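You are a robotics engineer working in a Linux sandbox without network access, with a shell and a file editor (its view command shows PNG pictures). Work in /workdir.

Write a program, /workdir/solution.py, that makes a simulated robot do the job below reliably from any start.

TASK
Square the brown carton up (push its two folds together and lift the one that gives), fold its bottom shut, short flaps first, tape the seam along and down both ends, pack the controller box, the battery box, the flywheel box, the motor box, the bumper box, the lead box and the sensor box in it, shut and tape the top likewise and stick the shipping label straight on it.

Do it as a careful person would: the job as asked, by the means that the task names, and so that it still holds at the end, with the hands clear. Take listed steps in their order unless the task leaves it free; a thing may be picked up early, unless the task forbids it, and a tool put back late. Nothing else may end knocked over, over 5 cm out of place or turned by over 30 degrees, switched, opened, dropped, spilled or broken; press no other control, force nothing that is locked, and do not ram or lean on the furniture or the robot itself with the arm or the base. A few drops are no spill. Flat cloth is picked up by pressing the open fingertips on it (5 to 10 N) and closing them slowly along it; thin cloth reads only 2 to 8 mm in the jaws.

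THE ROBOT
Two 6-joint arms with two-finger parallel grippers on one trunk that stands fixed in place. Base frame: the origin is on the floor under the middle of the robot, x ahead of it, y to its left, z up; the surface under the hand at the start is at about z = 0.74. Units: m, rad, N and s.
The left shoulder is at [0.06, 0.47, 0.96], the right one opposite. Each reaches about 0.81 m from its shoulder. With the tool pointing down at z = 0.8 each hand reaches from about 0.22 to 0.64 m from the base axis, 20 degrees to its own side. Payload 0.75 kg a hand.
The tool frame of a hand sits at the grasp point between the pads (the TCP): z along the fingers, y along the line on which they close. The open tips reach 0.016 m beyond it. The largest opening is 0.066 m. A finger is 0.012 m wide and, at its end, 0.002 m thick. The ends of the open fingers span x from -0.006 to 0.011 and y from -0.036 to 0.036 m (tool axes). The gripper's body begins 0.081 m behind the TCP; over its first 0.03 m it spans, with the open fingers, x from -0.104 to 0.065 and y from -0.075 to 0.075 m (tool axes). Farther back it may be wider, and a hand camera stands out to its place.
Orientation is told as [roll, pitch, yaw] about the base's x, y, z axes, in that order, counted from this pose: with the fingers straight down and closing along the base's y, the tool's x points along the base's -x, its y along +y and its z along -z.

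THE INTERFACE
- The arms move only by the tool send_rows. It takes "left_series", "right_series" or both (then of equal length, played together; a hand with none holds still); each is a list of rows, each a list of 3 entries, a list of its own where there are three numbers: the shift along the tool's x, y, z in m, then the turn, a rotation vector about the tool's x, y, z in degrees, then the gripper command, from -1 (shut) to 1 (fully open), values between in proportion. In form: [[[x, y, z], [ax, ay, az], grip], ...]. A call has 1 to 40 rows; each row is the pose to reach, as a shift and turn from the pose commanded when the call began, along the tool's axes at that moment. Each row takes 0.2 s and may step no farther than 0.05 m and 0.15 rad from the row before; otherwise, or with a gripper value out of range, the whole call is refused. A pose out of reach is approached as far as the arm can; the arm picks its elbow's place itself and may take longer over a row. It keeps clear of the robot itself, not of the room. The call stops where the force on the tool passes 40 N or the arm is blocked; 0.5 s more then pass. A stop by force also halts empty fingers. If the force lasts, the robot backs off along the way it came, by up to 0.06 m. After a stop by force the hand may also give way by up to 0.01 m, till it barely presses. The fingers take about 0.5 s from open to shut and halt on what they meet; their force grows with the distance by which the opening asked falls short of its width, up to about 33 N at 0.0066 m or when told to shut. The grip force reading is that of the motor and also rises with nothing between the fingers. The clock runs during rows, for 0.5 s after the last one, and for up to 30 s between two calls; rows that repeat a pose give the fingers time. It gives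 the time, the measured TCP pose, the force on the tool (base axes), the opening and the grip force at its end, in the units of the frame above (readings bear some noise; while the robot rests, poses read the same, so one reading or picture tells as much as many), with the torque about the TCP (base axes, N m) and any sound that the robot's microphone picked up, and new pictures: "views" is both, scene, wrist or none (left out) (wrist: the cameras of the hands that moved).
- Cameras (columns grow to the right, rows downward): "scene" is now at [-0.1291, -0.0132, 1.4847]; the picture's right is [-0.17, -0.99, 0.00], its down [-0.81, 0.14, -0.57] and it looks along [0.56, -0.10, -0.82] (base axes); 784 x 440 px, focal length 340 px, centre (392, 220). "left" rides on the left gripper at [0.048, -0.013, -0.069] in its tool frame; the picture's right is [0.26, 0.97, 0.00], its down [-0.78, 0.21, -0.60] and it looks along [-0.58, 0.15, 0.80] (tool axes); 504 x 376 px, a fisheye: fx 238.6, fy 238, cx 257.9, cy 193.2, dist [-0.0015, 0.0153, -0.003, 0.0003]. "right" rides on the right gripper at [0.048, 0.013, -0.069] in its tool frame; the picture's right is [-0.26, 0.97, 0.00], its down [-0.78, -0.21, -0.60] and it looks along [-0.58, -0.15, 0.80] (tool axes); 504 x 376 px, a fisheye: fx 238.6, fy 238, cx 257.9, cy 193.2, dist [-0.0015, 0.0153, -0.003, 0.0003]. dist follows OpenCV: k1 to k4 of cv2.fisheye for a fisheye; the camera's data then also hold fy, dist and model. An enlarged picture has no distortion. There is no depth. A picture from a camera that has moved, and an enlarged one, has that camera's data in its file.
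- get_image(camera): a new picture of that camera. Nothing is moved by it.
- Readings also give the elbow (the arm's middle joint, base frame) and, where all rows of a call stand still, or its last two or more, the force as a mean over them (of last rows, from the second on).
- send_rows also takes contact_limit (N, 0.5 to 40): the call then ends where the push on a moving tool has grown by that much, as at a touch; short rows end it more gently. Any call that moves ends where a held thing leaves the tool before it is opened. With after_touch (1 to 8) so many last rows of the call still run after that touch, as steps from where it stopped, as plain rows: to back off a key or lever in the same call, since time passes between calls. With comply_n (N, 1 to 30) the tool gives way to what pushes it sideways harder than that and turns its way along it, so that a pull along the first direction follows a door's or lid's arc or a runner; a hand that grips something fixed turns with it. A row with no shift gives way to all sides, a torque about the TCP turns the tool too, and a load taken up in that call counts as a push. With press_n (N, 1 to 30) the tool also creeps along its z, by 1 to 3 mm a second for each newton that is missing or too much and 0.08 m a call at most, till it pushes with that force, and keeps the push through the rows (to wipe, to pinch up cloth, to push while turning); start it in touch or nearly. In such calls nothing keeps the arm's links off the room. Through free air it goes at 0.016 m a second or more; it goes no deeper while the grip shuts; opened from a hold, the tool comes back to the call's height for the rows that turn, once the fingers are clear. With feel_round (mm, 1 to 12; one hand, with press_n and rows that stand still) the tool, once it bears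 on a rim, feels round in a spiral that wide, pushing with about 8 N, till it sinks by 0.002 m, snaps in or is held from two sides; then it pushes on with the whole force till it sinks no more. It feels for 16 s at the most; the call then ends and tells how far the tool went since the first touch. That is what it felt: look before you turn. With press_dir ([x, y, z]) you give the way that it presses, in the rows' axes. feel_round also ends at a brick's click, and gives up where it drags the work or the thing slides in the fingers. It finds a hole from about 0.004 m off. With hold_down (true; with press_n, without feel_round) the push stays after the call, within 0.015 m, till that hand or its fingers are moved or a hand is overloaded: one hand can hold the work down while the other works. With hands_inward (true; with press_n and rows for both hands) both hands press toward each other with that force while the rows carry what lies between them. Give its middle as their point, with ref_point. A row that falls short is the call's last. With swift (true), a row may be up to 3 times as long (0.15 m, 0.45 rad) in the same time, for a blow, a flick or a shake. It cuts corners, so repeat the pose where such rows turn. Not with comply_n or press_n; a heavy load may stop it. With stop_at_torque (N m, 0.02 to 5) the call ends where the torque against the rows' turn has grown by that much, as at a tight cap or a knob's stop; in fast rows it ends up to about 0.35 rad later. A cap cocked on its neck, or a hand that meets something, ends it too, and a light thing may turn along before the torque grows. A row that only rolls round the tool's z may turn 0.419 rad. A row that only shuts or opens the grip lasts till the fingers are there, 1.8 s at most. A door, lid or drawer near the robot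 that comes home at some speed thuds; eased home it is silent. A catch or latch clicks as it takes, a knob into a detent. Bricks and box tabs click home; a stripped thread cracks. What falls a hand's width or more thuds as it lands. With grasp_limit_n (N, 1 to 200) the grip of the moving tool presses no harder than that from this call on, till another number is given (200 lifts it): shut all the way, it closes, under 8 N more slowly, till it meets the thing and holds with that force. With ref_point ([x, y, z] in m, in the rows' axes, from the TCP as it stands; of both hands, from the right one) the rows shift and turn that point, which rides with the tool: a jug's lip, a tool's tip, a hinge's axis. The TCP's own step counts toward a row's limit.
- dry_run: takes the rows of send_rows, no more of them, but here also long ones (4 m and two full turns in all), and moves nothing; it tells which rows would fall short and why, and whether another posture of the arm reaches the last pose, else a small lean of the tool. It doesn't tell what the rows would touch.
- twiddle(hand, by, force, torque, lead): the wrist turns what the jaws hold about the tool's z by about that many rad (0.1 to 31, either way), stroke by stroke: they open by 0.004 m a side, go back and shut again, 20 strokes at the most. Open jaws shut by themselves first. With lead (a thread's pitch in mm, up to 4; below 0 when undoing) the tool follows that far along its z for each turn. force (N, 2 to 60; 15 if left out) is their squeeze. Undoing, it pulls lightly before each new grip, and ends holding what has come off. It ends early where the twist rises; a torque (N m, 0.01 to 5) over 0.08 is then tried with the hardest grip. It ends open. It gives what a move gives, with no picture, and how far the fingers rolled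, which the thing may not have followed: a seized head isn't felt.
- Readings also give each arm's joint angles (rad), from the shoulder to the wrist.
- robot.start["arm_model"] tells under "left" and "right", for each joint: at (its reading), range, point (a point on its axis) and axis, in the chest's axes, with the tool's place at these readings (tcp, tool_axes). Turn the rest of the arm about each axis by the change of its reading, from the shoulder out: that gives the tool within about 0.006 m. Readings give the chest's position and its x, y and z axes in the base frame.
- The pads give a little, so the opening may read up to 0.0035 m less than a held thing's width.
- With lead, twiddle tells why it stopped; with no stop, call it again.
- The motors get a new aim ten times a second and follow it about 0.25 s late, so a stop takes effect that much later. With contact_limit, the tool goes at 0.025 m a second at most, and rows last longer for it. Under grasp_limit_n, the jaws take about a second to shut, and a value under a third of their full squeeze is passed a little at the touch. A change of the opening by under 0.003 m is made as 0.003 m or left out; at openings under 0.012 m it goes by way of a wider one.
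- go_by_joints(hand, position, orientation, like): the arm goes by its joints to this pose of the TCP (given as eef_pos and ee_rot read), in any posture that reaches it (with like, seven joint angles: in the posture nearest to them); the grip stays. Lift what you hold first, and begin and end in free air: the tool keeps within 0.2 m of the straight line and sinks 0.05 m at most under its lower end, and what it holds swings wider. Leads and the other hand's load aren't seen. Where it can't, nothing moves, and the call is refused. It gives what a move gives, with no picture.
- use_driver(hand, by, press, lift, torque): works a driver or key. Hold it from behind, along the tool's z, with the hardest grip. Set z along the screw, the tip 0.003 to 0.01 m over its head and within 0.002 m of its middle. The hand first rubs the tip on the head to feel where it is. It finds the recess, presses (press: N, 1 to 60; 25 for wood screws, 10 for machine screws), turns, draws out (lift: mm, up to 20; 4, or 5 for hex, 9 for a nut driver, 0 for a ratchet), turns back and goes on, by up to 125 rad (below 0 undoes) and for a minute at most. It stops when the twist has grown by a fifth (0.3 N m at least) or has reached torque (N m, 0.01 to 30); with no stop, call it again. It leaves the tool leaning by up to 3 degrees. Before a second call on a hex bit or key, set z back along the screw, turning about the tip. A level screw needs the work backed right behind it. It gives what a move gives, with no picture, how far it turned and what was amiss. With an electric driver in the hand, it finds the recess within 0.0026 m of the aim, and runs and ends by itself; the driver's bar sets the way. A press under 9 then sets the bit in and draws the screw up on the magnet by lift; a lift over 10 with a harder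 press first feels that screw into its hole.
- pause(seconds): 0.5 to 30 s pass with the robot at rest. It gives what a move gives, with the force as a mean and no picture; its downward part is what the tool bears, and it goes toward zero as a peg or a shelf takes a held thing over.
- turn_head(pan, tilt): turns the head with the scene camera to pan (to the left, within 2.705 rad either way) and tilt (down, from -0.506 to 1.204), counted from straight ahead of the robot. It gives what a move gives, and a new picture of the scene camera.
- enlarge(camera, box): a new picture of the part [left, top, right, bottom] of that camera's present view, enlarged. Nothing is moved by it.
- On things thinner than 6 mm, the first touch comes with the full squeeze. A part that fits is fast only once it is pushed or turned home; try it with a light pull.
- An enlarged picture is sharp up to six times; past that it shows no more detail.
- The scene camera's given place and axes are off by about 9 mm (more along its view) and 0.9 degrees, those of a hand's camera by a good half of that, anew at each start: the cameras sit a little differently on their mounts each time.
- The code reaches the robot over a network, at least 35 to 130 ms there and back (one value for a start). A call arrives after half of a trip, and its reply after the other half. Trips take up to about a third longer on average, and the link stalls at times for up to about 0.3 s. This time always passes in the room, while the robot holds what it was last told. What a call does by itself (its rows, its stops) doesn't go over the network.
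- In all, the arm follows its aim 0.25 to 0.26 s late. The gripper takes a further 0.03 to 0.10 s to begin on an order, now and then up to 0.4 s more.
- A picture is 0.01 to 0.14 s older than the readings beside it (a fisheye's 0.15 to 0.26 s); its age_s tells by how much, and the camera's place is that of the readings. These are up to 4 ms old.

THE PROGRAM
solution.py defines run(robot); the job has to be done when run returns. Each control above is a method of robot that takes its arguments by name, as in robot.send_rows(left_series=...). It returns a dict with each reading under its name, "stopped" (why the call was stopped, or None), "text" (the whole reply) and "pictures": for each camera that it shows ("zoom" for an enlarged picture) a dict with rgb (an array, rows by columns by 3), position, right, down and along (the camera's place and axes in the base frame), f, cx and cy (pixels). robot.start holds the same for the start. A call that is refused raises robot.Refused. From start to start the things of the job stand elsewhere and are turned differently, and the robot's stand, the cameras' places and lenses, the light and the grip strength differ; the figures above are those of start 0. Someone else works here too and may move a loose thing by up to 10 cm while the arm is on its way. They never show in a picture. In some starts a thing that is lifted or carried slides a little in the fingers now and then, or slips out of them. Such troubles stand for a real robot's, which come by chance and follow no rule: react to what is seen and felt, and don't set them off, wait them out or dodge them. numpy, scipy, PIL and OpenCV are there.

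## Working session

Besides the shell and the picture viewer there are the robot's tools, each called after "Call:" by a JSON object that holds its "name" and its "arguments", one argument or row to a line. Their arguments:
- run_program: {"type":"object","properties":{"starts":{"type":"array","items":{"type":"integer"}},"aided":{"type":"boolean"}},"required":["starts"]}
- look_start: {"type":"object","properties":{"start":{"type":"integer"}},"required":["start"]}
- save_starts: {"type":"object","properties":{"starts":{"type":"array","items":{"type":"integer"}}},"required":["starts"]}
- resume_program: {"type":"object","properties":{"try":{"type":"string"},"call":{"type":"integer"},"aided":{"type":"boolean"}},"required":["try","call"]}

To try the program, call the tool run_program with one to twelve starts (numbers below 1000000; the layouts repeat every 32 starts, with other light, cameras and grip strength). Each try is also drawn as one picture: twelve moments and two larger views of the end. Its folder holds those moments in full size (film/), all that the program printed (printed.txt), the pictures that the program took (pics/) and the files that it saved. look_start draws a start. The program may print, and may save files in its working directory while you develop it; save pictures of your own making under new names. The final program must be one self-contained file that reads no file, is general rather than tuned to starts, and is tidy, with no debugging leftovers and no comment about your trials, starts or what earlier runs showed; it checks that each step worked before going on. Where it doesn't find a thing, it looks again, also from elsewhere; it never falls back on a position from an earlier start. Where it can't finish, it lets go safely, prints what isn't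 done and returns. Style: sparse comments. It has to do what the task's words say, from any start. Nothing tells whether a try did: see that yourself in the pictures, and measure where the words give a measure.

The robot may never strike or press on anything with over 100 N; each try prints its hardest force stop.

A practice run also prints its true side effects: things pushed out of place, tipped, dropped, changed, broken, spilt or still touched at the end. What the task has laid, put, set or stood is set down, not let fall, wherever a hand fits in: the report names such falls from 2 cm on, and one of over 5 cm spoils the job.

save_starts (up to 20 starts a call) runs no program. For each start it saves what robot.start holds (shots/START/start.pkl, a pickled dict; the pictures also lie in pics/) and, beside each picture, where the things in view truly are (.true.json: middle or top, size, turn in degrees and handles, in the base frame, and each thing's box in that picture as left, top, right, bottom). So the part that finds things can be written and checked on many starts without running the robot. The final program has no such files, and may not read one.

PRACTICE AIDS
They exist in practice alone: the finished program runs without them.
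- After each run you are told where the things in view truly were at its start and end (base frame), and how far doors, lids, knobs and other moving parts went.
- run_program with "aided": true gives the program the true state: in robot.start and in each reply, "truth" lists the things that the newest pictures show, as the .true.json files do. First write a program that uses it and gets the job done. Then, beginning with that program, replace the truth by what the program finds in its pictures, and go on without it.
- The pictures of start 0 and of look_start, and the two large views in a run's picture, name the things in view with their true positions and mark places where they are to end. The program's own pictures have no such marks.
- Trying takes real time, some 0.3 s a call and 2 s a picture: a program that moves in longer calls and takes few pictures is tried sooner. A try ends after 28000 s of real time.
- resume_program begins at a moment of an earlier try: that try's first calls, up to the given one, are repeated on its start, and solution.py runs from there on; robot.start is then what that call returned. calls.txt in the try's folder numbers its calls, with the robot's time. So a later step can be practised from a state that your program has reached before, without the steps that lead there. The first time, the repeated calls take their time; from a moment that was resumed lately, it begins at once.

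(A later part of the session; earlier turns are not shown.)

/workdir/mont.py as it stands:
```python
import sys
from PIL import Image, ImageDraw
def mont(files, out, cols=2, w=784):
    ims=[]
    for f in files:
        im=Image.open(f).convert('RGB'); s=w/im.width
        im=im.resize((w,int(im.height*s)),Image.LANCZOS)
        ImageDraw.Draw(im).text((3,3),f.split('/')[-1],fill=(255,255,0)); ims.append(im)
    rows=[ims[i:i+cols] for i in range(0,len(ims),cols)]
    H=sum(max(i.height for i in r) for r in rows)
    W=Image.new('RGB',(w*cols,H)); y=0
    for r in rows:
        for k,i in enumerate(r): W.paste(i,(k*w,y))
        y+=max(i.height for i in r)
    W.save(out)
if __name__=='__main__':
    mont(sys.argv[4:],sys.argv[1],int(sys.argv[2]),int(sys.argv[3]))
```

View /tmp/m1.png

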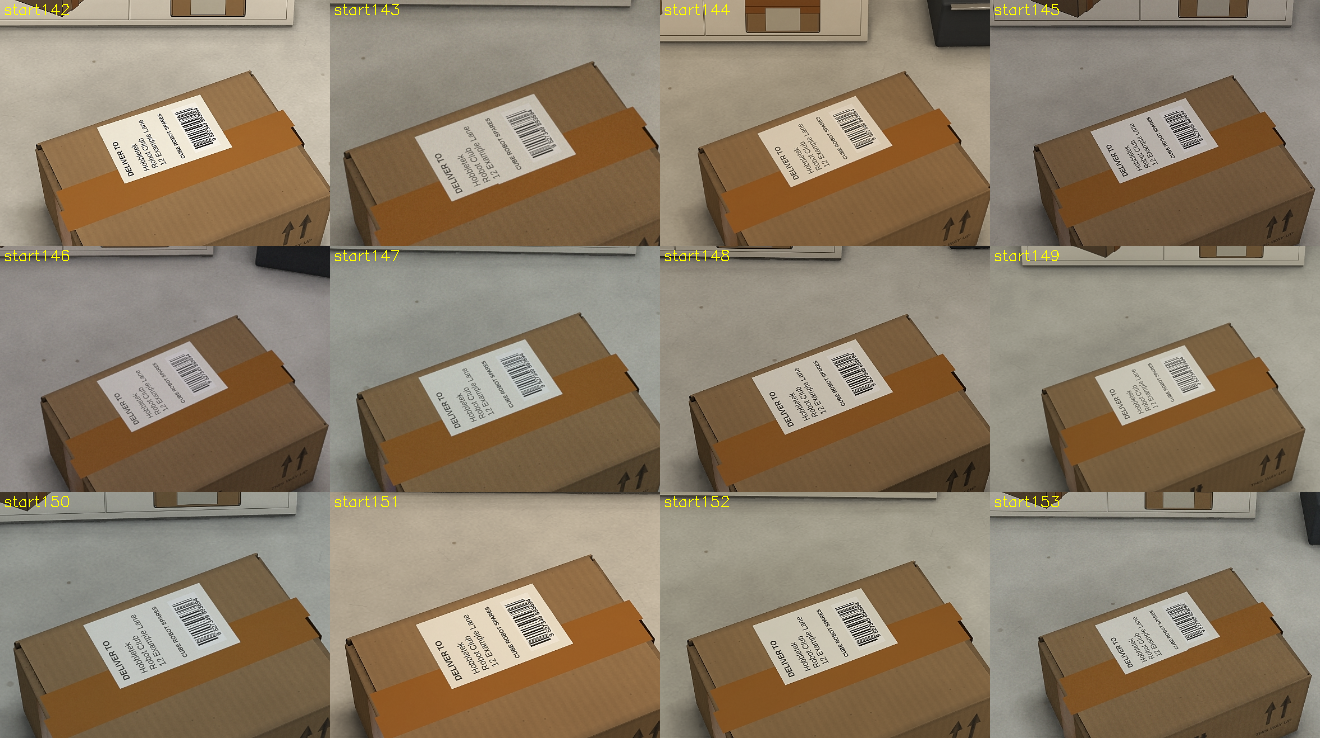

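View /tmp/m2.png

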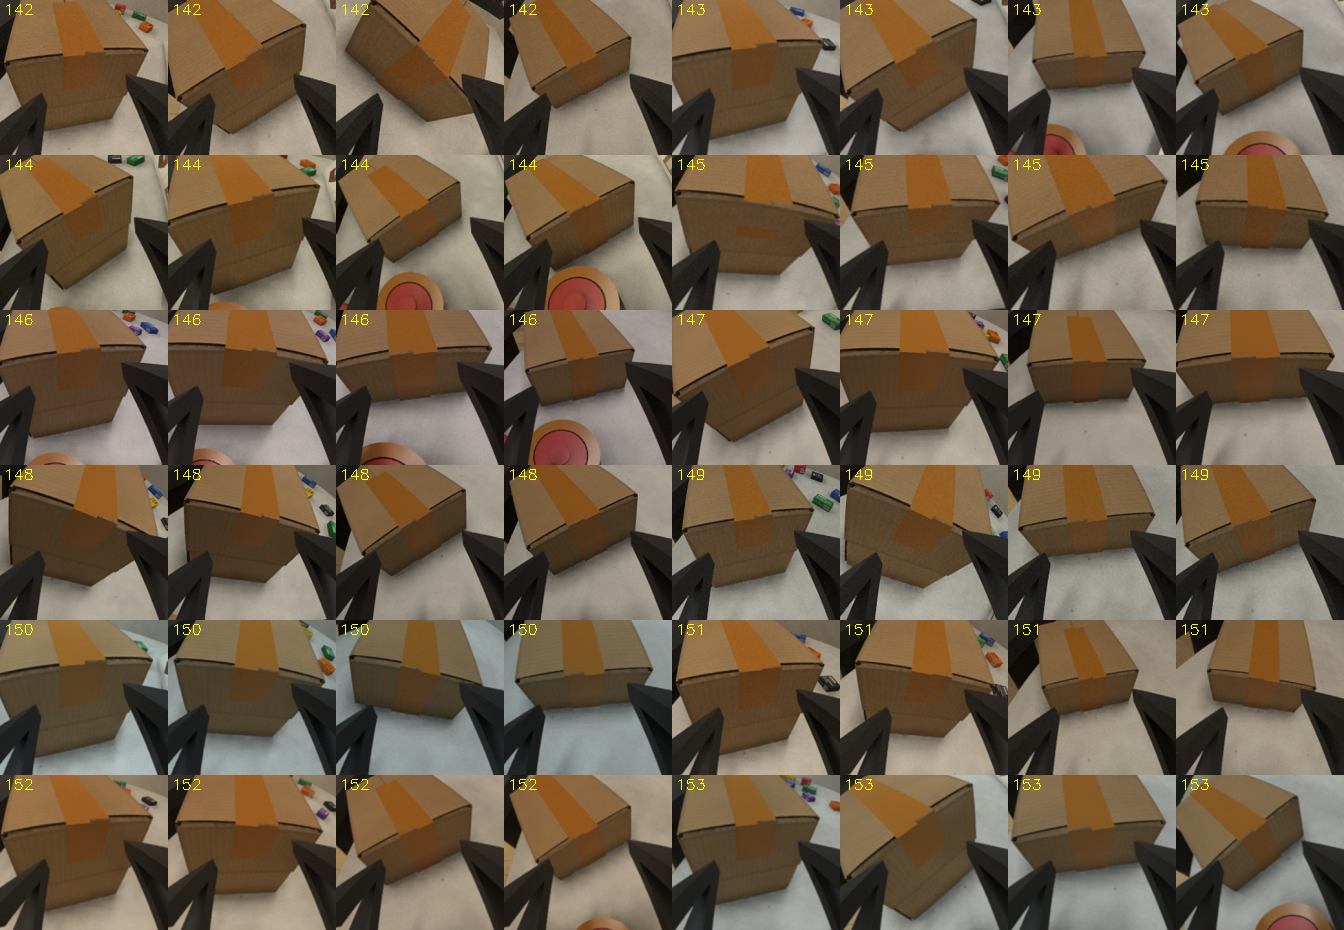

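```bash
cd /workdir && cat ends2.py; ls runs/153_start145/pics | grep -E "right.png" | tr '\n' ' '; sed -n '/def roll_strip/,/def tape_bottom/p' src/job2.py
```

```text
import sys,glob,cv2,numpy as np
runs=sorted(glob.glob(f'/workdir/runs/{sys.argv[1]}_start*'),key=lambda r:int(r.split('start')[1])); T=[]
for r in runs:
    for z in sorted(glob.glob(r+'/pics/*_right.png'),key=lambda f:int(f.split('/')[-1].split('_')[0]))[-4:]:
        im=cv2.imread(z)[30:270,130:390]; im=cv2.resize(np.clip(im*(150/np.percentile(im,85)),0,255).astype(np.uint8),(168,155),interpolation=cv2.INTER_AREA); cv2.putText(im,r.split('start')[-1],(3,14),0,.5,(0,255,255)); T.append(im)
while len(T)%8: T.append(T[0]*0)
cv2.imwrite('/tmp/m.png',np.vstack([np.hstack(T[i:i+8]) for i in range(0,len(T),8)]))
000_right.png 049_right.png 052_right.png 055_right.png 058_right.png 064_right.png 068_right.png 071_right.png 076_right.png 1067_right.png 417_right.png 511_right.png 578_right.png 972_right.png     def roll_strip(self, force):
        """Leans on the right end till the tape takes, and lays it up that wall and along the seam; False if none comes off."""
        rig = self.rig
        rated = [(*self.rate_stroke(self.carton, slant), slant) for slant in (16, 22, 28, 36, 44)]
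        score, q, slant = max(rated, key=lambda r: r[0] - 0.008 * r[2])
        if not score:
            return False
        log("slant", slant)  #D
        before, wall, edge, seam, away = tape_stroke(self.carton, slant)
        rig.travel("right", q, pace=0.7)
        if not self.holds_gun():
            return False
        for self.droop, most in ((0.004, 5), (0.016, 5), (-0.008, 5), (0.004, 8), (0.016, 8), (0.028, 8)):
            self.roll(*before[-1])
            rig.settle("right", within=0.003, tries=2)
            push = next((push for push in np.arange(0, most, 1.5) if self.roll(*wall[0], push)), None)
            if push is not None:
                for more, place in zip((2.5, 3, 3.5, 3.5, 3.5), wall[1:]):
                    self.roll(*place, push + more)
                for place in edge:
                    self.roll(*place)
                rig.settle("right", within=0.003, tries=2)
                for place in seam:
                    self.roll(*place, down=force)
                for place in away:
                    self.roll(*place)
                return True
        for place in before[::-1]:
            self.roll(*place)
        return False

    def see_seam(self):
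        """Which twelfths of the seam have tape on them, from its right end on; tape shows that the flaps are shut."""
        if self.see_flaps() < 50:
            return np.zeros(12, bool)
        carton = self.carton
        view = self.eyes.scene(Block(carton.at(), 0, (0.4, 0.4, 0.16)).corners())
        top = cuboid(np.linspace(-0.07, 0.07, 11), (-0.055, -0.035, -0.016, 0.016, 0.035), (0,))
        seam = view.seam(carton) & view.all_card(np.array([carton.at(*point) for point in top]))
        log("seam", seam.astype(int))  #D
        if seam.sum() > 2:
            self.place(Carton(carton.centre, carton.axis, carton.rim, CLOSED))
        return seam

    def taped(self, depth):
        """Whether tape is to be seen down the right end and along the seam to its middle."""
        if not self.see_seam()[:6].all():
            return False
        carton = self.carton
        points = np.array([carton.at(-0.124, 0, -down) for down in (0.008, 0.026, depth)])
        end = self.eyes.peer("right", points[1], carton.out(LEFT) - 0.8 * EZ).stripe(points, EZ, carton.out(NEAR))
        self.rig.rest("right")
        log("taped", end.round(2))  #D
        return end.min() > 0.085

    def hold_taped(self):
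        """Puts the left hand back on flaps that tape keeps shut."""
        rig = self.rig
        for _ in range(4):
            self.bring_to_tape()
            path = [straddling(self.carton, 0.06), straddling(self.carton, 0.01)]
            rig.enter({"left": rig.choose("left", lambda: path, [()], ignore=("carton",))[1]}, OPEN)
            if self.see_carton():
                rig.move(left=path[1], shift=0.01)
                return
            rig.rest("left")
        raise Failed("the carton does not stay in its place")

    def tape_half(self, shut):
        """Shuts the flaps, holds them, and tapes the right end and half the seam; once more if the strip is faulty."""
        rig = self.rig
        if self.gun_out:
            self.put_gun()
        for force, depth in ((6, 0.044), (8, 0.044), (6, 0.03), (9, 0.03), (7, 0.03), (7, 0.03)):
            if not self.holding:
                self.hold_taped() if self.see_seam().sum() > 2 else shut()
                self.holding = True
            if self.can_tape(self.carton.centre, self.carton.axis):
                self.take_gun()
                try:
                    untouched = self.holding and rig.bear("left", straddling(self.carton), 23) and not self.roll_strip(force)
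                except Failed:
                    log("  roll_tape", traceback.format_exc()[-60:])  #D
                    untouched = False
                    rig.move(right=rig.aim("right").moved(0.03 * EZ + 0.02 * unit(rig.aim("right").p - self.carton.at())), shift=0.01)
                self.put_gun()
                if untouched and self.see_carton():
                    continue
            self.unhand()
            if self.taped(depth):
                return
        raise Failed("the tape does not cover the seam and the end")

    def tape_bottom(self):
```

```bash
cd /workdir && python3 mont.py /tmp/m.png 3 440 runs/153_start145/pics/{417,511,578}_right.png; for s in 142 143 144 146 147 148 149 150 151 152 153; do echo $s $(ls runs/153_start$s/pics | grep -E "right.png" | awk -F_ '$1>250' | wc -l); done | tr '\n' ';'
```

```text
142 4;143 4;144 4;146 4;147 4;148 4;149 4;150 4;151 4;152 4;153 4;
```

View /tmp/m.png

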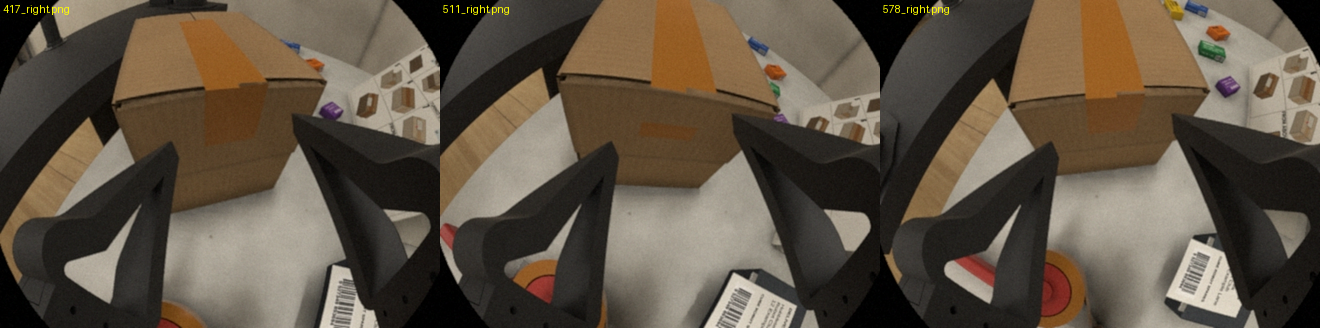

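```bash
cd /workdir && ls *.png 2>/dev/null | head -30; ls | head -80 | tr '\n' ' '; sed -n 1,60p solution.py
```

```text
ALL NOTES.md a1.py a10.py a11.py a12.py a2.py a3.py a4.py a5.py a6.py a7.py a8.py a9.py build.sh chk.py ed.py ends.py ends2.py exp fake.py gt.py l.sh lay.pkl lay.py lay2.py mc.py mk.sh mo.py mont.py off.py old pics plan1.py rl.py runs shots show.sh solution.py src st.py start0 t1.py t2.py t3.py tools.py x1.py x2.py x_drop.py x_sq.py """Erects a flat carton, tapes its bottom, packs seven boxes in it, tapes its top and labels it."""
import contextlib
import functools
import itertools
import re

import cv2
import numpy as np
from scipy.ndimage import map_coordinates
from scipy.optimize import least_squares, minimize
from scipy.spatial.transform import Rotation

HANDS = ("left", "right")
SIDE = {"left": -1.0, "right": 1.0}
OTHER = {"left": "right", "right": "left"}
TABLE = 0.74
TIP = 0.016
OPEN, SHUT = 0.066, 0.0
EX, EY, EZ = np.eye(3)
PAD = 0.006 * EZ
DOWN = np.diag([-1.0, 1.0, -1.0])
LIMITS = np.array([[-3.054, 3.054], [-1.815, 1.2217], [0.035, 3.106],
                   [-3.054, 3.054], [-1.832, 2.199], [-3.054, 3.054]])
COMPLIANCE = np.array([0.005, 0.0055, 0.004, 0.008, 0.005, 0.03])
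REST = np.array([-0.3, -0.36, 1.9, 0.0, 1.4, 0.0])
CORNERS = np.array(list(itertools.product((-1.0, 1.0), repeat=3)))
rad = np.radians


class Failed(Exception):
    pass


class Cramped(Failed):
    """There is no way for the arms among the things as they stand."""


# ------------------------------------------------------------------ geometry

def vec(*a):
    return np.array(a, float)


def norm(v):
    return np.linalg.norm(v, axis=-1)


def unit(v):
    return v / norm(v)[..., None]


def wrap(a, period=2 * np.pi):
    return (a + period / 2) % period - period / 2


def heading(degrees):
    return vec(np.cos(rad(degrees)), np.sin(rad(degrees)), 0)


def expm(v):
```

View /workdir/runs/153_start144/film.png

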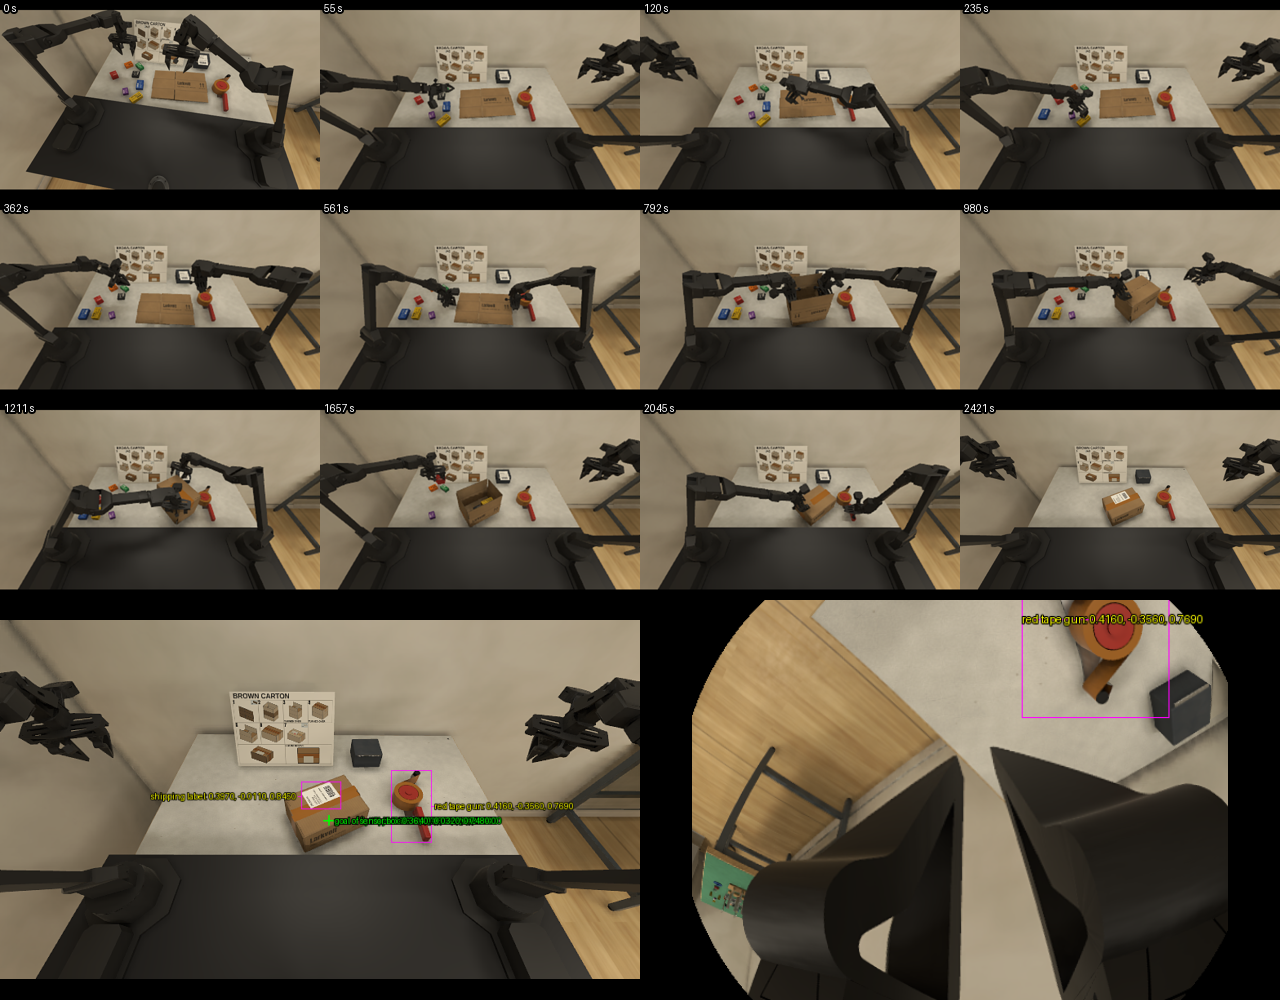

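```bash
cd /workdir; grep -i -E "stop|force" runs/153_start144/calls.txt | head; awk '{print $4}' runs/153_start144/calls.txt | sort | uniq -c; ls runs/153_start144/pics | grep png | tr '\n' ' ' | cut -c1-1300; sed -n '/def see_tube/,/def see_carton/p' src/job2.py
```

```text
    130 enlarge
      3 get_image
     72 go_by_joints
      8 pause
   1039 send_rows
      1 turn_head
000_left.png 000_right.png 000_scene.png 006_scene.png 007_scene.png 008_zoom.png 012_left.png 015_left.png 018_left.png 021_left.png 023_left.png 026_left.png 034_left.png 040_left.png 051_right.png 055_right.png 058_right.png 062_right.png 068_right.png 071_right.png 075_right.png 080_right.png 085_zoom.png 087_scene.png 088_zoom.png 089_zoom.png 090_zoom.png 091_zoom.png 094_left.png 1005_zoom.png 1006_left.png 1022_zoom.png 1023_zoom.png 1024_zoom.png 1025_zoom.png 1028_zoom.png 1036_zoom.png 1037_zoom.png 1041_zoom.png 1082_zoom.png 1083_zoom.png 1088_zoom.png 1137_zoom.png 1140_zoom.png 1141_zoom.png 1143_right.png 1145_zoom.png 1146_zoom.png 1150_zoom.png 1160_zoom.png 1164_zoom.png 1174_zoom.png 1175_zoom.png 1176_zoom.png 1180_zoom.png 1182_zoom.png 1187_zoom.png 118_left.png 1234_zoom.png 1237_zoom.png 1238_zoom.png 1241_right.png 1243_zoom.png 1247_zoom.png 1253_zoom.png 1254_zoom.png 1259_zoom.png 1264_zoom.png 1271_zoom.png 1276_zoom.png 1320_zoom.png 1321_zoom.png 143_scene.png 144_zoom.png 145_zoom.png 146_zoom.png 147_zoom.png 148_zoom.png 152_zoom.png 158_zoom.png 164_zoom.png 192_zoom.png 198_zoom.png 229_zoom.png 235_zoom.png 264_zoom.png 269_zoom.png 274_zoom.png 280_zoom.png 308_zoom.png 313_zoom.png 343_zoom.png 347_zoom.png 353_zoom.png 358_zoom.png 393_zoo
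    def see_tube(self, shears):
        """Looks at the lying carton; True if it is where it was."""
        (centre, yaw, _), shape = self.tube, functools.partial(tube, far=self.far)
        view = self.eyes.scene(on_table(centre + 0.04 * heading(yaw), yaw, (0.56, 0.4, 0.2)).corners())
        shear, found, turned, share = view.find_card(shape, shears, centre, yaw)
        if len(shears) > 1 and shear > 2:
            shear, found, turned, share = view.find_card(shape, shear + np.arange(-9, 10, 3), found, turned)
        cmp_tube(self.rig, found, turned, shear, share)  #D
        if share < 0.35:
            raise Failed("the carton is not to be seen")
        self.tube = found, turned, shear
        reach = 0.17 * np.cos(rad(shear))
        self.things["flat"] = on_table(found + reach / 2 * heading(turned), turned, (0.244 + abs(reach), 0.273, 0.008 + 0.17 * np.sin(rad(shear))))
        return norm(found - centre) < 0.006 and abs(turned - yaw) < 3

    def slide_flat(self):
        rig = self.rig
        for _ in range(5):
            centre, yaw, _ = self.tube
            self.flat = centre + 0.085 * heading(yaw), yaw
            way = self.flat_way()
            off = way[-1][0] - self.flat[0]
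            if abs(off[0]) < 0.015 and -0.03 < off[1] < 0.007 and abs(way[-1][1] - yaw) < 4:
                return
            plans, goals = rig.agree(lambda h, *how: sliding(h, way, *how), [(0, 0), (0, 0.05), (-0.05, 0.05), (0.05, 0.05)],
                                     list(itertools.product((-10, 0, 10, 20, 30), (0, 180))),
                                     lambda along, near, lean, twist: 3 * (abs(along) + near) + 0.004 * abs(lean), ("flat",))
            paths = {h: sliding(h, way, *plans[h]) for h in HANDS}
            rig.enter(goals, 0.04)
            if self.see_tube((2,)):
                rig.both(lambda h: paths[h][1])
                rig.both(lambda h: paths[h][2:], shift=0.008, turn=0.04)
                self.tube = way[-1][0] - 0.085 * heading(way[-1][1]), way[-1][1], 2
            rig.rest(*HANDS)
            self.see_tube((2,))
        raise Failed("the flat carton cannot be brought to its place")

    def touch_table(self, poses):
        """Sets both hands down on the table; the heights at which they stop correct the arms' own."""
        rig = self.rig
        rig.both(lambda h: poses[h].moved(0.014 * EZ), shift=0.01)
        rig.settle(*HANDS)
        for h in HANDS:
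            for depth in np.arange(-0.008, 0.02, 0.003):
                rig.move(**{h: poses[h].moved(-depth * EZ)}, shift=0.004)
                if rig.lag(h)[2] < -0.004:
                    error = rig.pose(h).tip[2] - 0.011 * abs(poses[h].R[2, 0]) - TABLE
                    log("touch", h, round(error * 1000, 1), rig.lag(h), rig.force(h))  #D
                    rig.arm[h].base = rig.arm[h].base - error * EZ
                    break
        rig.both(lambda h: poses[h].moved(0.006 * EZ))

    def open_flat(self, fold, u, force):
        rig = self.rig
        self.touch_table({h: at_fold(h, fold, u, -0.022) for h in HANDS})
        rig.both(lambda h: [at_fold(h, fold, u, squeeze, lift) for squeeze, lift in ((-0.012, 0), (0.008, 0), (0.012, 0.022))], shift=0.004)
        for squeeze in np.arange(0.018, 0.09, 0.006):
            if not rig.both(lambda h: at_fold(h, fold, u, squeeze, 0.022), shift=0.004):
                return False
            apart = (rig.pose("right").tip - rig.pose("left").tip) @ u
            log(f"  squeeze {squeeze:.3f} apart {apart:.4f} F {rig.force('left') @ u:.0f}/{norm(rig.force('left')):.0f} {rig.force('right') @ u:.0f} z {rig.pose('left').tip[2] - TABLE:.4f} {rig.pose('right').tip[2] - TABLE:.4f}", truth_of(rig, "back wall"))  #D
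            if (rig.force("right") - rig.force("left")) @ u > 2 * force or norm(rig.force("left")) > force + 9 or apart < 0.4:
                break
        return True

    def square(self):
        """Pushes the folds together, raises the one that gives, and bends the tube past square so that it stays."""
        rig = self.rig
        for force in (24, 28, 24, 31, 21, 28, 0):
            self.see_tube((2, 11, 20, 35, 50, 70, 90))
            if self.tube[2] < 10:
                self.slide_flat()
            centre, yaw, shear = self.tube
            if shear > 84:
                return
            u = heading(yaw)
            fold, first = centre - 0.12 * u, 30 if shear < 10 else shear - 2

            def path(h, slide):
                start = at_fold(h, fold, u, -0.022) if shear < 10 else at_corner(h, fold, u, first).moved(SIDE[h] * 0.025 * u)
                bend = [at_corner(h, fold + slide * u, u, angle) for angle in range(100, 141, 10) if h == "right"]
                return [start.moved(0.05 * EZ), start.moved(0.004 * EZ)] + raising(h, fold, u, first, slide) + bend

            slides = [(slide,) for slide in np.arange(0, 0.27, 0.015)
                      if not slide or all(tool.gap(on_table(centre + slide * u, yaw, (0.248, 0.273, 0))) > 0.012 for tool in self.tools())]
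            plans, goals = rig.agree(path, slides, cost=lambda slide: 3 * abs((centre + slide * u)[1] + 0.06), ignore=("flat", "table"))
            paths, foot = {h: path(h, *plans[h]) for h in HANDS}, fold + plans["left"][0] * u
            rig.enter(goals, SHUT)
            if not self.see_tube((shear,)):
                continue
            ready = self.open_flat(fold, u, force) if shear < 10 else rig.both(lambda h: paths[h][1], shift=0.01)
            gives = ready and rig.both(lambda h: paths[h][2:5], shift=0.006) and (rig.lag("left") - rig.lag("right")) @ u < 0.018
            log("gives", gives, round((rig.lag("left") - rig.lag("right")) @ u, 4), truth_of(rig, "back wall"))  #D
            if gives and rig.both(lambda h: paths[h][5:10], shift=0.006):
                tr(rig, "back wall")  #D
                rig.move(right=at_corner("right", foot, u, 97), shift=0.005)
                stop = rig.aim("left")
                rig.move(left=[stop.moved(0.002 * EZ - 0.03 * u), stop.moved(0.06 * EZ - 0.06 * u), stop.moved(0.2 * EZ - 0.16 * u)], shift=0.01)
                rig.move(right=paths["right"][10:], shift=0.008)
                rig.pause(5)
                tr(rig, "back wall"); rep(rig, "bent", "right")  #D
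                back = [at_corner("right", foot, u, angle).moved((0.008 + (130 - angle) * 0.0003) * EZ) for angle in range(130, 79, -10)]
                rig.move(right=back, shift=0.01)
                self.tube = foot + 0.12 * u, yaw, 90
            rig.both(lambda h: [rig.pose(h).moved(SIDE[h] * 0.02 * u + up * EZ) for up in (0.01, 0.08)])
            self.things["flat"] = on_table(self.tube[0], yaw, (0.3, 0.273, 0.18 if self.tube[2] > 10 else 0.012))
            rig.rest(*HANDS)
        raise Failed("the carton will not stay square")

    def see_carton(self, *states):
```

```bash
cd /workdir && python3 mont.py /tmp/m.png 6 220 $(ls runs/153_start144/pics/*_zoom.png | awk -F'/' '{split($NF,a,"_"); if (a[1]>=148 && a[1]<=480) print a[1], $0}' | sort -n | cut -d' ' -f2)
```

```text
(no output)
```

View /tmp/m.png

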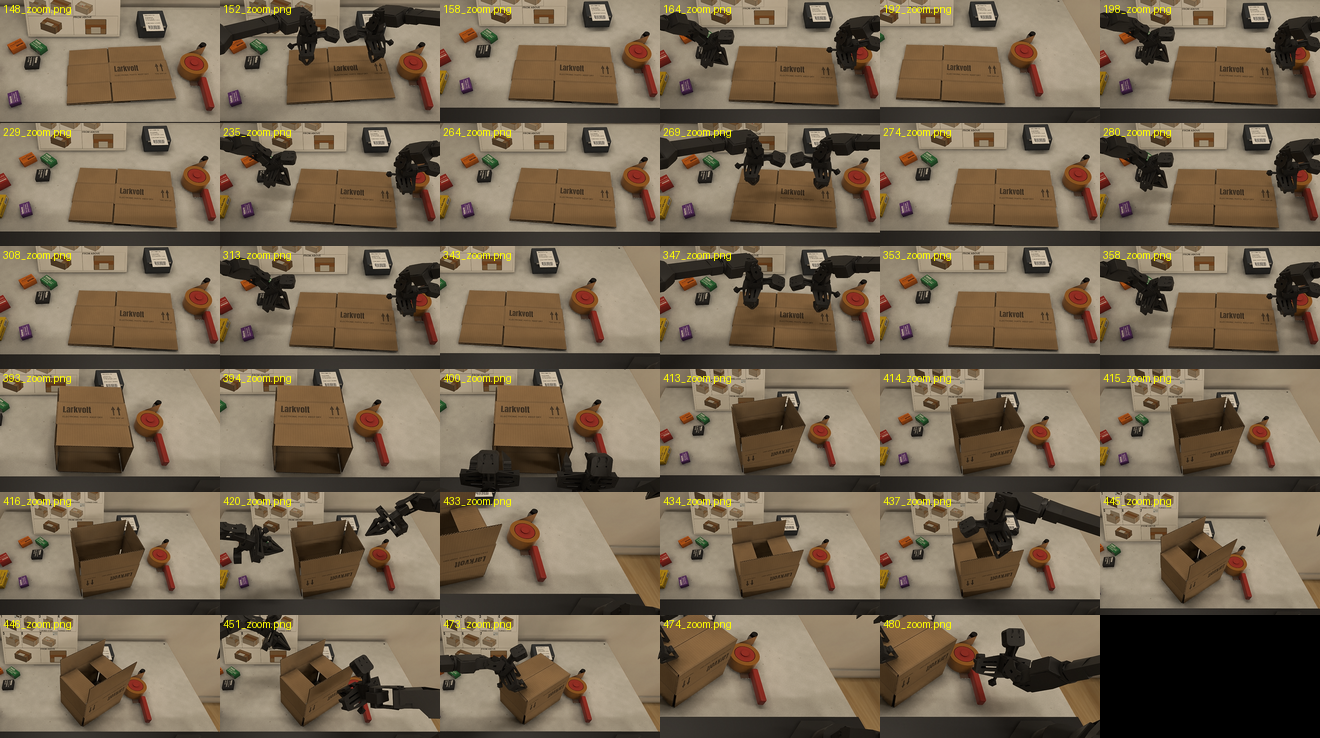

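```bash
cd /workdir && cat ALL; cat mk.sh; cat x_sq.py | head -20; ./mk.sh "calibrate survey clear square"
```

```text
calibrate survey clear square stand_up tape_bottom1 turn_round1 tape_bottom2 lay_down turn_upright pack tape_top1 turn_round2 tape_top2 stick_label press_label return_gun
#!/bin/bash
# mk.sh "step1 step2 ..." [resume.ck] [extra.py]
cd /workdir; cat src/core.py src/see.py src/paths.py src/job.py src/job2.py src/dev.py $3 > solution.py
python3 - "$1" "$2" <<'PY'
import sys,pickle,zlib
f=open('solution.py','a'); f.write('\ndef run(robot): dev_run(robot, %r)\n'%sys.argv[1].split())
if sys.argv[2]:
    b=open(sys.argv[2],'rb').read(); f.write('STATE = %r\n'%b); print('resume',sys.argv[2].split('/')[1],'at call',pickle.loads(zlib.decompress(b))[0])
PY
python3 chk.py | grep -v unused; python3 -c "compile(open('solution.py').read(),'s','exec')"
def sq(j):
    rig = j.rig; both = rig.both; cuts = [2]
    def slow(build, **k):
        a = build("left")
        if isinstance(a, list) and k.get("shift") == 0.006 and len(a) in (3, 5) and "turn" not in k:
            for i in range(len(a)):
                if len(a) == 5 and cuts and i == cuts[0]: cuts.pop(0); return False
                ok = both(lambda h: build(h)[i], **k)
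                log(f"   r{i}", round((rig.pose("left").tip[2] - TABLE) * 1000), rig.force("left").round(), rig.force("right").round(), truth_of(rig, "left wall"))
                if not ok: return False
            return True
        return both(build, **k)
    rig.both = slow
    if not j.attempt(Job.square): raise SystemExit
    del rig.both
undefined self top
```

Call:
{"name": "run_program", "arguments": {
  "starts": [144],
  "aided": true
}}

```text
start 144: the program ran to its end; ended at 975 s after 463 calls; force stops 5, the hardest at 40 N; side effects: none; picture: runs/154_start144/film.png
truly, at the start (base frame, m): brown carton middle [0.43, 0.028, 0.742], turned -87.0 degrees; controller box middle [0.382, 0.239, 0.752], turned 6.0 degrees; brown carton inside top [0.386, 0.025, 0.828], turned -87.0 degrees; battery box middle [0.265, 0.237, 0.756], turned 140.0 degrees; flywheel box middle [0.482, 0.298, 0.75], turned -176.0 degrees; motor box middle [0.438, 0.459, 0.759], turned 129.0 degrees; bumper box middle [0.573, 0.382, 0.754], turned 130.0 degrees; lead box middle [0.569, 0.287, 0.753], turned -131.0 degrees; sensor box middle [0.308, 0.329, 0.751], turned 23.0 degrees; shipping label middle [0.667, -0.217, 0.815], turned -88.0 degrees; brown carton left bottom flap middle [0.338, 0.058, 0.749], turned to 0.0 degrees (shut 90.0, open 0.0); brown carton front bottom flap middle [0.336, 0.023, 0.742], turned to 0.0 degrees (shut 90.0, open 0.0); brown carton left wall middle [0.428, 0.063, 0.749], turned to 2.0 degrees (shut 90.0, open 0.0); brown carton back bottom flap middle [0.347, -0.147, 0.752], turned to 0.0 degrees (shut 90.0, open 0.0); brown carton left top flap middle [0.518, 0.069, 0.749], turned to 0.0 degrees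 (shut 90.0, open 0.0); brown carton back wall middle [0.44, -0.141, 0.752], turned to 178.0 degrees (shut 90.0, open 0.0)
truly, at the end (base frame, m): brown carton middle [0.385, -0.051, 0.742], turned -86.0 degrees; controller box middle [0.317, 0.526, 0.752], turned -179.0 degrees; brown carton inside top [0.341, -0.054, 0.828], turned -86.0 degrees; battery box middle [0.317, 0.435, 0.756], turned 0.0 degrees; flywheel box middle [0.482, 0.298, 0.75], turned -176.0 degrees; motor box middle [0.438, 0.459, 0.759], turned 129.0 degrees; bumper box middle [0.573, 0.382, 0.754], turned 130.0 degrees; lead box middle [0.569, 0.287, 0.753], turned -131.0 degrees; sensor box middle [0.308, 0.329, 0.751], turned 23.0 degrees; shipping label middle [0.667, -0.217, 0.815], turned -88.0 degrees; red tape gun middle [0.421, -0.543, 0.769], turned -19.0 degrees; brown carton right bottom flap middle [0.31, -0.261, 0.75], turned to -0.1 degrees (shut 90.0, open 0.0); brown carton right wall middle [0.399, -0.255, 0.75], turned to 5.3 degrees (shut 90.0, open 0.0)
truly, parts that move: brown carton left bottom flap turns from 90 (shut) to 0 (open) degrees: 0 at the start, 0 to 0.3 on the way, 0 at the end; brown carton front bottom flap turns from 90 (shut) to 0 (open) degrees: 0 at the start, 0 to 0.4 on the way, 0.3 at the end; brown carton left wall turns from 90 (shut) to 0 (open) degrees: 2 at the start, 2 to 34.7 on the way, 5.3 at the end; brown carton back bottom flap turns from 90 (shut) to 0 (open) degrees: 0 at the start, 0 to 0.4 on the way, 0.4 at the end; brown carton left top flap turns from 90 (shut) to 0 (open) degrees: 0 at the start, -0.1 to 0 on the way, -0.1 at the end; brown carton back wall turns from 90 (shut) to 0 (open) degrees: 178 at the start, 145.3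 to 178 on the way, 174.7 at the end; brown carton right bottom flap turns from 90 (shut) to 0 (open) degrees: -0 at the start, -0.1 to 0.1 on the way, -0.1 at the end; brown carton front top flap turns from 90 (shut) to 0 (open) degrees: 0 at the start, 0 to 0.5 on the way, 0.5 at the end
Trouble: the carton will not stay square.
Trouble: the two hands find no posture for their work.
Trouble: the two hands find no posture for their work.
Trouble: the two hands find no posture for their work.
```

```bash
cd /workdir && cut -c1-200 runs/154_start144/log.txt | grep -v "^   box" | sed -n 1,150p
```

```text
cal res 0.13 [0.9  0.62 0.65 0.75 0.71 0.77 0.84 0.75 0.74 0.72 0.73 0.61 0.9  0.75 0.86 0.72 0.86]
CK calibrate #65 t=180
survey con[10.  0.]2 bat[ 9. -1.]-0 fly[10. -0.]1 mot[9. 0.]-0 bum[10.  2.]1 lea[10.  2.]-1 sen[ 9. -0.]2 gun[15.  4.]1 label[12.  1.]0 [0.23 0.6 ]
CK survey #70 t=180
shift controller left (180, 0, 0) [0.323 0.525 0.752] 0
   see controller near [11.  1.  0.] yaw 0 share 1.00
   grasp controller left (180, 0, 0) finger-truth y 0 box [11.  2.  0.] lag [-1. -0.  0.] w -1.8
   lowered -4 [-0. -1. -3.]
   see controller put [ 6. -1.  0.] yaw -1 share 1.00
shift battery left (0, 0, 0) [0.323 0.435 0.756] 0
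   see battery near [9. 0. 0.] yaw -0 share 0.98
   grasp battery left (0, 0, 0) finger-truth y 7 box [10.  1.  0.] lag [ 1. -0.  0.] w -0.9
   lowered -4 [-3. -1. -5.]
   see battery put [6. 0. 0.] yaw 0 share 1.00
survey con[ 9. -1.]1 bat[ 9. -0.]-0 fly[10. -0.]0 mot[9. 1.]-0 bum[10.  2.]1 lea[10.  2.]-1 sen[ 9. -1.]1 gun[15.  4.]1 label[10.  1.]0 [0.23 0.6 ]
CK clear #121 t=273
   tube [0.439 0.029] -86 shear 2 share 0.99 err [8. 2.] 1 2.0 2.0
agree 1.86 {'left': (0, 0, 0, 0), 'right': (0, 0, 0, 0)}
   tube [0.439 0.029] -86 shear 2 share 0.98 err [8. 2.] 1 2.0 2.0
   tube [0.391 0.039] -92 shear 2 share 0.99 err [9. 1.] 0 2.0 2.0
agree 1.68 {'left': (np.float64(0.135),), 'right': (np.float64(0.135),)}
   tube [0.391 0.039] -92 shear 2 share 0.98 err [9. 1.] 0 2.0 2.0
touch left 1.5 [-0.001  0.001 -0.004] [-12.3  11.   17.3]
touch right 1.4 [ 0.001  0.001 -0.005] [-6.8 -2.8 16. ]
   #148 send_rows STOP stopped in row 7 (left hand): the force on the tool passed its limit at 40 N (the readings are from after the stop); the
  squeeze 0.018 apart 0.4019 F -3/4 1 z 0.0090 0.0300 178.0
  squeeze 0.024 apart 0.3959 F -2/4 1 z 0.0096 0.0328 178.0
gives True -0.0026 178.0
   T back wall=178
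   T back wall=178
bent #156 t=355 r tip[ 0.387 -0.11   0.849] e[2. 2. 7.] r[ 1. -1.  0.] F[-2. -4.  0.] w0.0
   tube [ 0.388 -0.069] -92 shear 2 share 0.46 err [  6. -89.] 1 2.0 2.0
agree 1.8 {'left': (0, 0, 20, 0), 'right': (0, 0, 0, 180)}
   tube [ 0.389 -0.081] -92 shear 2 share 0.49 err [   6. -100.] 1 2.0 2.0
   tube [ 0.389 -0.053] -92 shear 2 share 0.48 err [  6. -73.] 1 2.0 2.0
agree 1.82 {'left': (0, 0, 20, 0), 'right': (0, 0, 0, 0)}
   tube [ 0.389 -0.059] -92 shear 2 share 0.52 err [  6. -79.] 1 2.0 2.0
   tube [0.39  0.072] -92 shear 2 share 0.52 err [  7. -34.] 1 2.0 2.0
agree 1.88 {'left': (0, 0, 0, 0), 'right': (0, 0, 0, 0)}
   tube [0.392 0.106] -92 shear 2 share 0.98 err [9. 1.] 1 2.0 2.0
   tube [0.391 0.106] -92 shear 2 share 0.99 err [9. 1.] 1 2.0 2.0
agree 1.88 {'left': (0, 0, 0, 0), 'right': (0, 0, 0, 0)}
   tube [0.392 0.106] -92 shear 2 share 0.97 err [9. 1.] 1 2.0 2.0
   tube [0.389 0.045] -92 shear 2 share 0.99 err [9. 1.] 0 2.0 2.0
agree 1.69 {'left': (np.float64(0.15),), 'right': (np.float64(0.15),)}
   tube [0.389 0.045] -92 shear 2 share 0.98 err [9. 1.] 0 2.0 2.0
touch left -0.7 [ 0.003 -0.    -0.005] [-13.9  14.4  19.9]
touch right 0.1 [ 0.001  0.002 -0.004] [-4.3 -3.2 16.1]
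  squeeze 0.018 apart 0.4222 F -12/17 14 z 0.0058 0.0227 178.0
  squeeze 0.024 apart 0.4224 F -17/24 16 z 0.0058 0.0212 177.4
  squeeze 0.030 apart 0.4222 F -21/30 19 z 0.0060 0.0206 171.9
  squeeze 0.036 apart 0.4233 F -26/34 22 z 0.0054 0.0199 172.0
  squeeze 0.042 apart 0.4223 F -28/39 23 z 0.0050 0.0196 172.4
   #217 send_rows STOP stopped in row 3 (left hand): the force on the tool passed its limit at 40 N (the readings are from after the stop); the
gives False 0.0 178.0
   tube [0.397 0.042] -93 shear 2 share 0.98 err [8. 0.] 0 2.0 2.0
agree 1.68 {'left': (np.float64(0.15),), 'right': (np.float64(0.15),)}
   tube [0.397 0.042] -93 shear 2 share 0.98 err [8. 0.] 0 2.0 2.0
touch left 0.7 [ 0.001 -0.001 -0.007] [-14.6  12.2  21.2]
touch right 0.0 [-0.002  0.001 -0.007] [-10.4  -6.3  17.5]
  squeeze 0.018 apart 0.4216 F -12/17 11 z 0.0044 0.0240 178.0
  squeeze 0.024 apart 0.4220 F -14/19 15 z 0.0044 0.0221 177.7
  squeeze 0.030 apart 0.4214 F -18/24 18 z 0.0047 0.0213 172.6
  squeeze 0.036 apart 0.4212 F -24/33 19 z 0.0048 0.0210 172.7
  squeeze 0.042 apart 0.4218 F -28/39 22 z 0.0043 0.0208 172.8
   #249 send_rows STOP stopped in row 2 (left hand): the force on the tool passed its limit at 40 N (the readings are from after the stop); the
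gives False 0.0 178.0
   tube [0.399 0.041] -93 shear 2 share 0.99 err [9. 1.] 1 2.0 2.0
agree 1.67 {'left': (np.float64(0.15),), 'right': (np.float64(0.15),)}
   tube [0.4   0.041] -93 shear 2 share 0.98 err [9. 1.] 1 2.0 2.0
touch left 0.1 [-0.002 -0.    -0.006] [-11.2  12.2  18.2]
touch right 0.5 [-0.003 -0.002 -0.004] [-2.6 -1.1  9.3]
  squeeze 0.018 apart 0.4055 F -2/8 3 z 0.0049 0.0241 178.0
  squeeze 0.024 apart 0.3986 F -1/7 3 z 0.0049 0.0240 178.0
gives True 0.0006 178.0
   T back wall=178
   T back wall=178
bent #283 t=608 r tip[ 0.389 -0.122  0.841] e[-1.  3. -1.] r[ 0.  0. -0.] F[-3. -4.  2.] w0.0
   tube [ 0.395 -0.1  ] -88 shear 2 share 0.97 err [8. 2.] 0 2.0 2.0
agree 1.62 {'left': (0, 0.05, 20, 0), 'right': (0, 0.05, 0, 0)}
   tube [ 0.396 -0.1  ] -88 shear 2 share 0.97 err [9. 2.] 0 2.0 2.0
   tube [0.39  0.037] -92 shear 2 share 0.98 err [8. 0.] 0 2.0 2.0
agree 1.69 {'left': (np.float64(0.135),), 'right': (np.float64(0.135),)}
   tube [0.39  0.037] -92 shear 2 share 0.98 err [8. 0.] 0 2.0 2.0
touch left 7.2 [-0.003  0.    -0.004] [-3.3  1.6  1.3]
touch right -0.3 [ 0.001  0.001 -0.007] [-13.6  -8.6  23.9]
  squeeze 0.018 apart 0.4065 F -3/6 2 z 0.0048 0.0244 178.0
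  squeeze 0.024 apart 0.4006 F -2/5 3 z 0.0045 0.0230 178.0
  squeeze 0.030 apart 0.3953 F -4/5 2 z 0.0046 0.0216 178.0
gives True 0.001 178.0
   T back wall=178
   T back wall=178
bent #324 t=710 r tip[ 0.383 -0.113  0.839] e[-2.  1. -3.] r[0. 0. 0.] F[-3. -5.  0.] w0.0
   tube [0.391 0.035] -92 shear 2 share 0.99 err [8. 1.] 1 2.0 2.0
agree 1.69 {'left': (np.float64(0.135),), 'right': (np.float64(0.135),)}
   tube [0.391 0.035] -92 shear 2 share 0.98 err [8. 1.] 1 2.0 2.0
touch left -7.2 [ 0.002 -0.    -0.005] [-9.8 11.  16.6]
touch right 0.4 [ 0.001  0.    -0.004] [-6.  -3.8 14.5]
  squeeze 0.018 apart 0.4229 F -13/15 11 z 0.0047 0.0217 178.0
  squeeze 0.024 apart 0.4225 F -17/23 15 z 0.0044 0.0214 177.6
  squeeze 0.030 apart 0.4226 F -21/27 18 z 0.0046 0.0209 171.7
  squeeze 0.036 apart 0.4228 F -26/33 22 z 0.0041 0.0209 171.8
  squeeze 0.042 apart 0.4230 F -27/35 24 z 0.0045 0.0208 171.9
  squeeze 0.048 apart 0.4235 F -31/39 28 z 0.0039 0.0198 172.2
   #355 send_rows STOP stopped in row 2 (left hand): the force on the tool passed its limit at 40 N (the readings are from after the stop); the
gives False 0.0 178.0
   tube [0.399 0.033] -93 shear 2 share 0.99 err [9. 1.] 1 2.0 2.0
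agree 1.67 {'left': (np.float64(0.135),), 'right': (np.float64(0.135),)}
   tube [0.399 0.033] -93 shear 2 share 0.98 err [9. 1.] 1 2.0 2.0
touch left -0.7 [ 0.002 -0.001 -0.005] [-7.   9.3 14.7]
touch right -0.6 [ 0.001  0.    -0.006] [-5.6 -3.9 19.4]
  squeeze 0.018 apart 0.4228 F -14/19 13 z 0.0056 0.0215 178.0
   #383 send_rows STOP stopped in row 19 (left hand): the force on the tool passed its limit at 40 N (the readings are from after the stop); th
gives False 0.0 145.3
FAIL #388 square:1874 Failed('the carton will not stay square')
   tube [ 0.332 -0.006] -93 shear 29 share 0.55 err [-60.  13.] 0 2.0 2.2
agree 1.77 {'left': (np.float64(0.06),), 'right': (np.float64(0.06),)}
   tube [ 0.332 -0.006] -93 shear 29 share 0.54 err [-60.  13.] 0 2.0 2.2
gives True 0.0005 176.6
   T back wall=175
   T back wall=175
bent #404 t=858 r tip[ 0.328 -0.08   0.843] e[-0.  1.  0.] r[ 0. -0.  0.] F[-1. -4.  1.] w0.0
   tube [ 0.301 -0.05 ] -86 shear 44 share 0.56 err [-85.   1.] 0 2.0 5.3
agree 1.82 {'left': (np.float64(0.015),), 'right': (np.float64(0.015),)}
   tube [ 0.301 -0.049] -86 shear 44 share 0.57 err [-85.   1.] 0 2.0 5.3
gives True 0.0007 174.7
   T back wall=175
   T back wall=175
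bent #420 t=912 r tip[ 0.301 -0.078  0.843] e[-2.  3.  1.] r[ 0.  0. -0.] F[-2. -4. -1.] w0.0
   tube [ 0.284 -0.061] -86 shear 53 share 0.70 err [-102.  -10.] 0 2.0 5.3
FAIL #425 square:1852>agree:522 Cramped('the two hands find no posture for their work')
   gun share 1.00 (array([15.,  1.]), 2)
   gun share 1.00 (array([15.,  2.]), 2)
gun #441 t=946 r tip[ 0.381 -0.436  0.753] e[ 1. -1.  1.] r[-0. -0. -0.] F[-2. -0.  2.] w22.1
   tube [ 0.284 -0.061] -86 shear 53 share 0.71 err [-102.  -10.] 0 2.0 5.3
FAIL #454 square:1852>agree:522 Cramped('the two hands find no posture for their work')
   tube [ 0.284 -0.061] -86 shear 53 share 0.71 err [-102.  -10.] 0 2.0 5.3
FAIL #459 square:1852>agree:522 Cramped('the two hands find no posture for their work')
```

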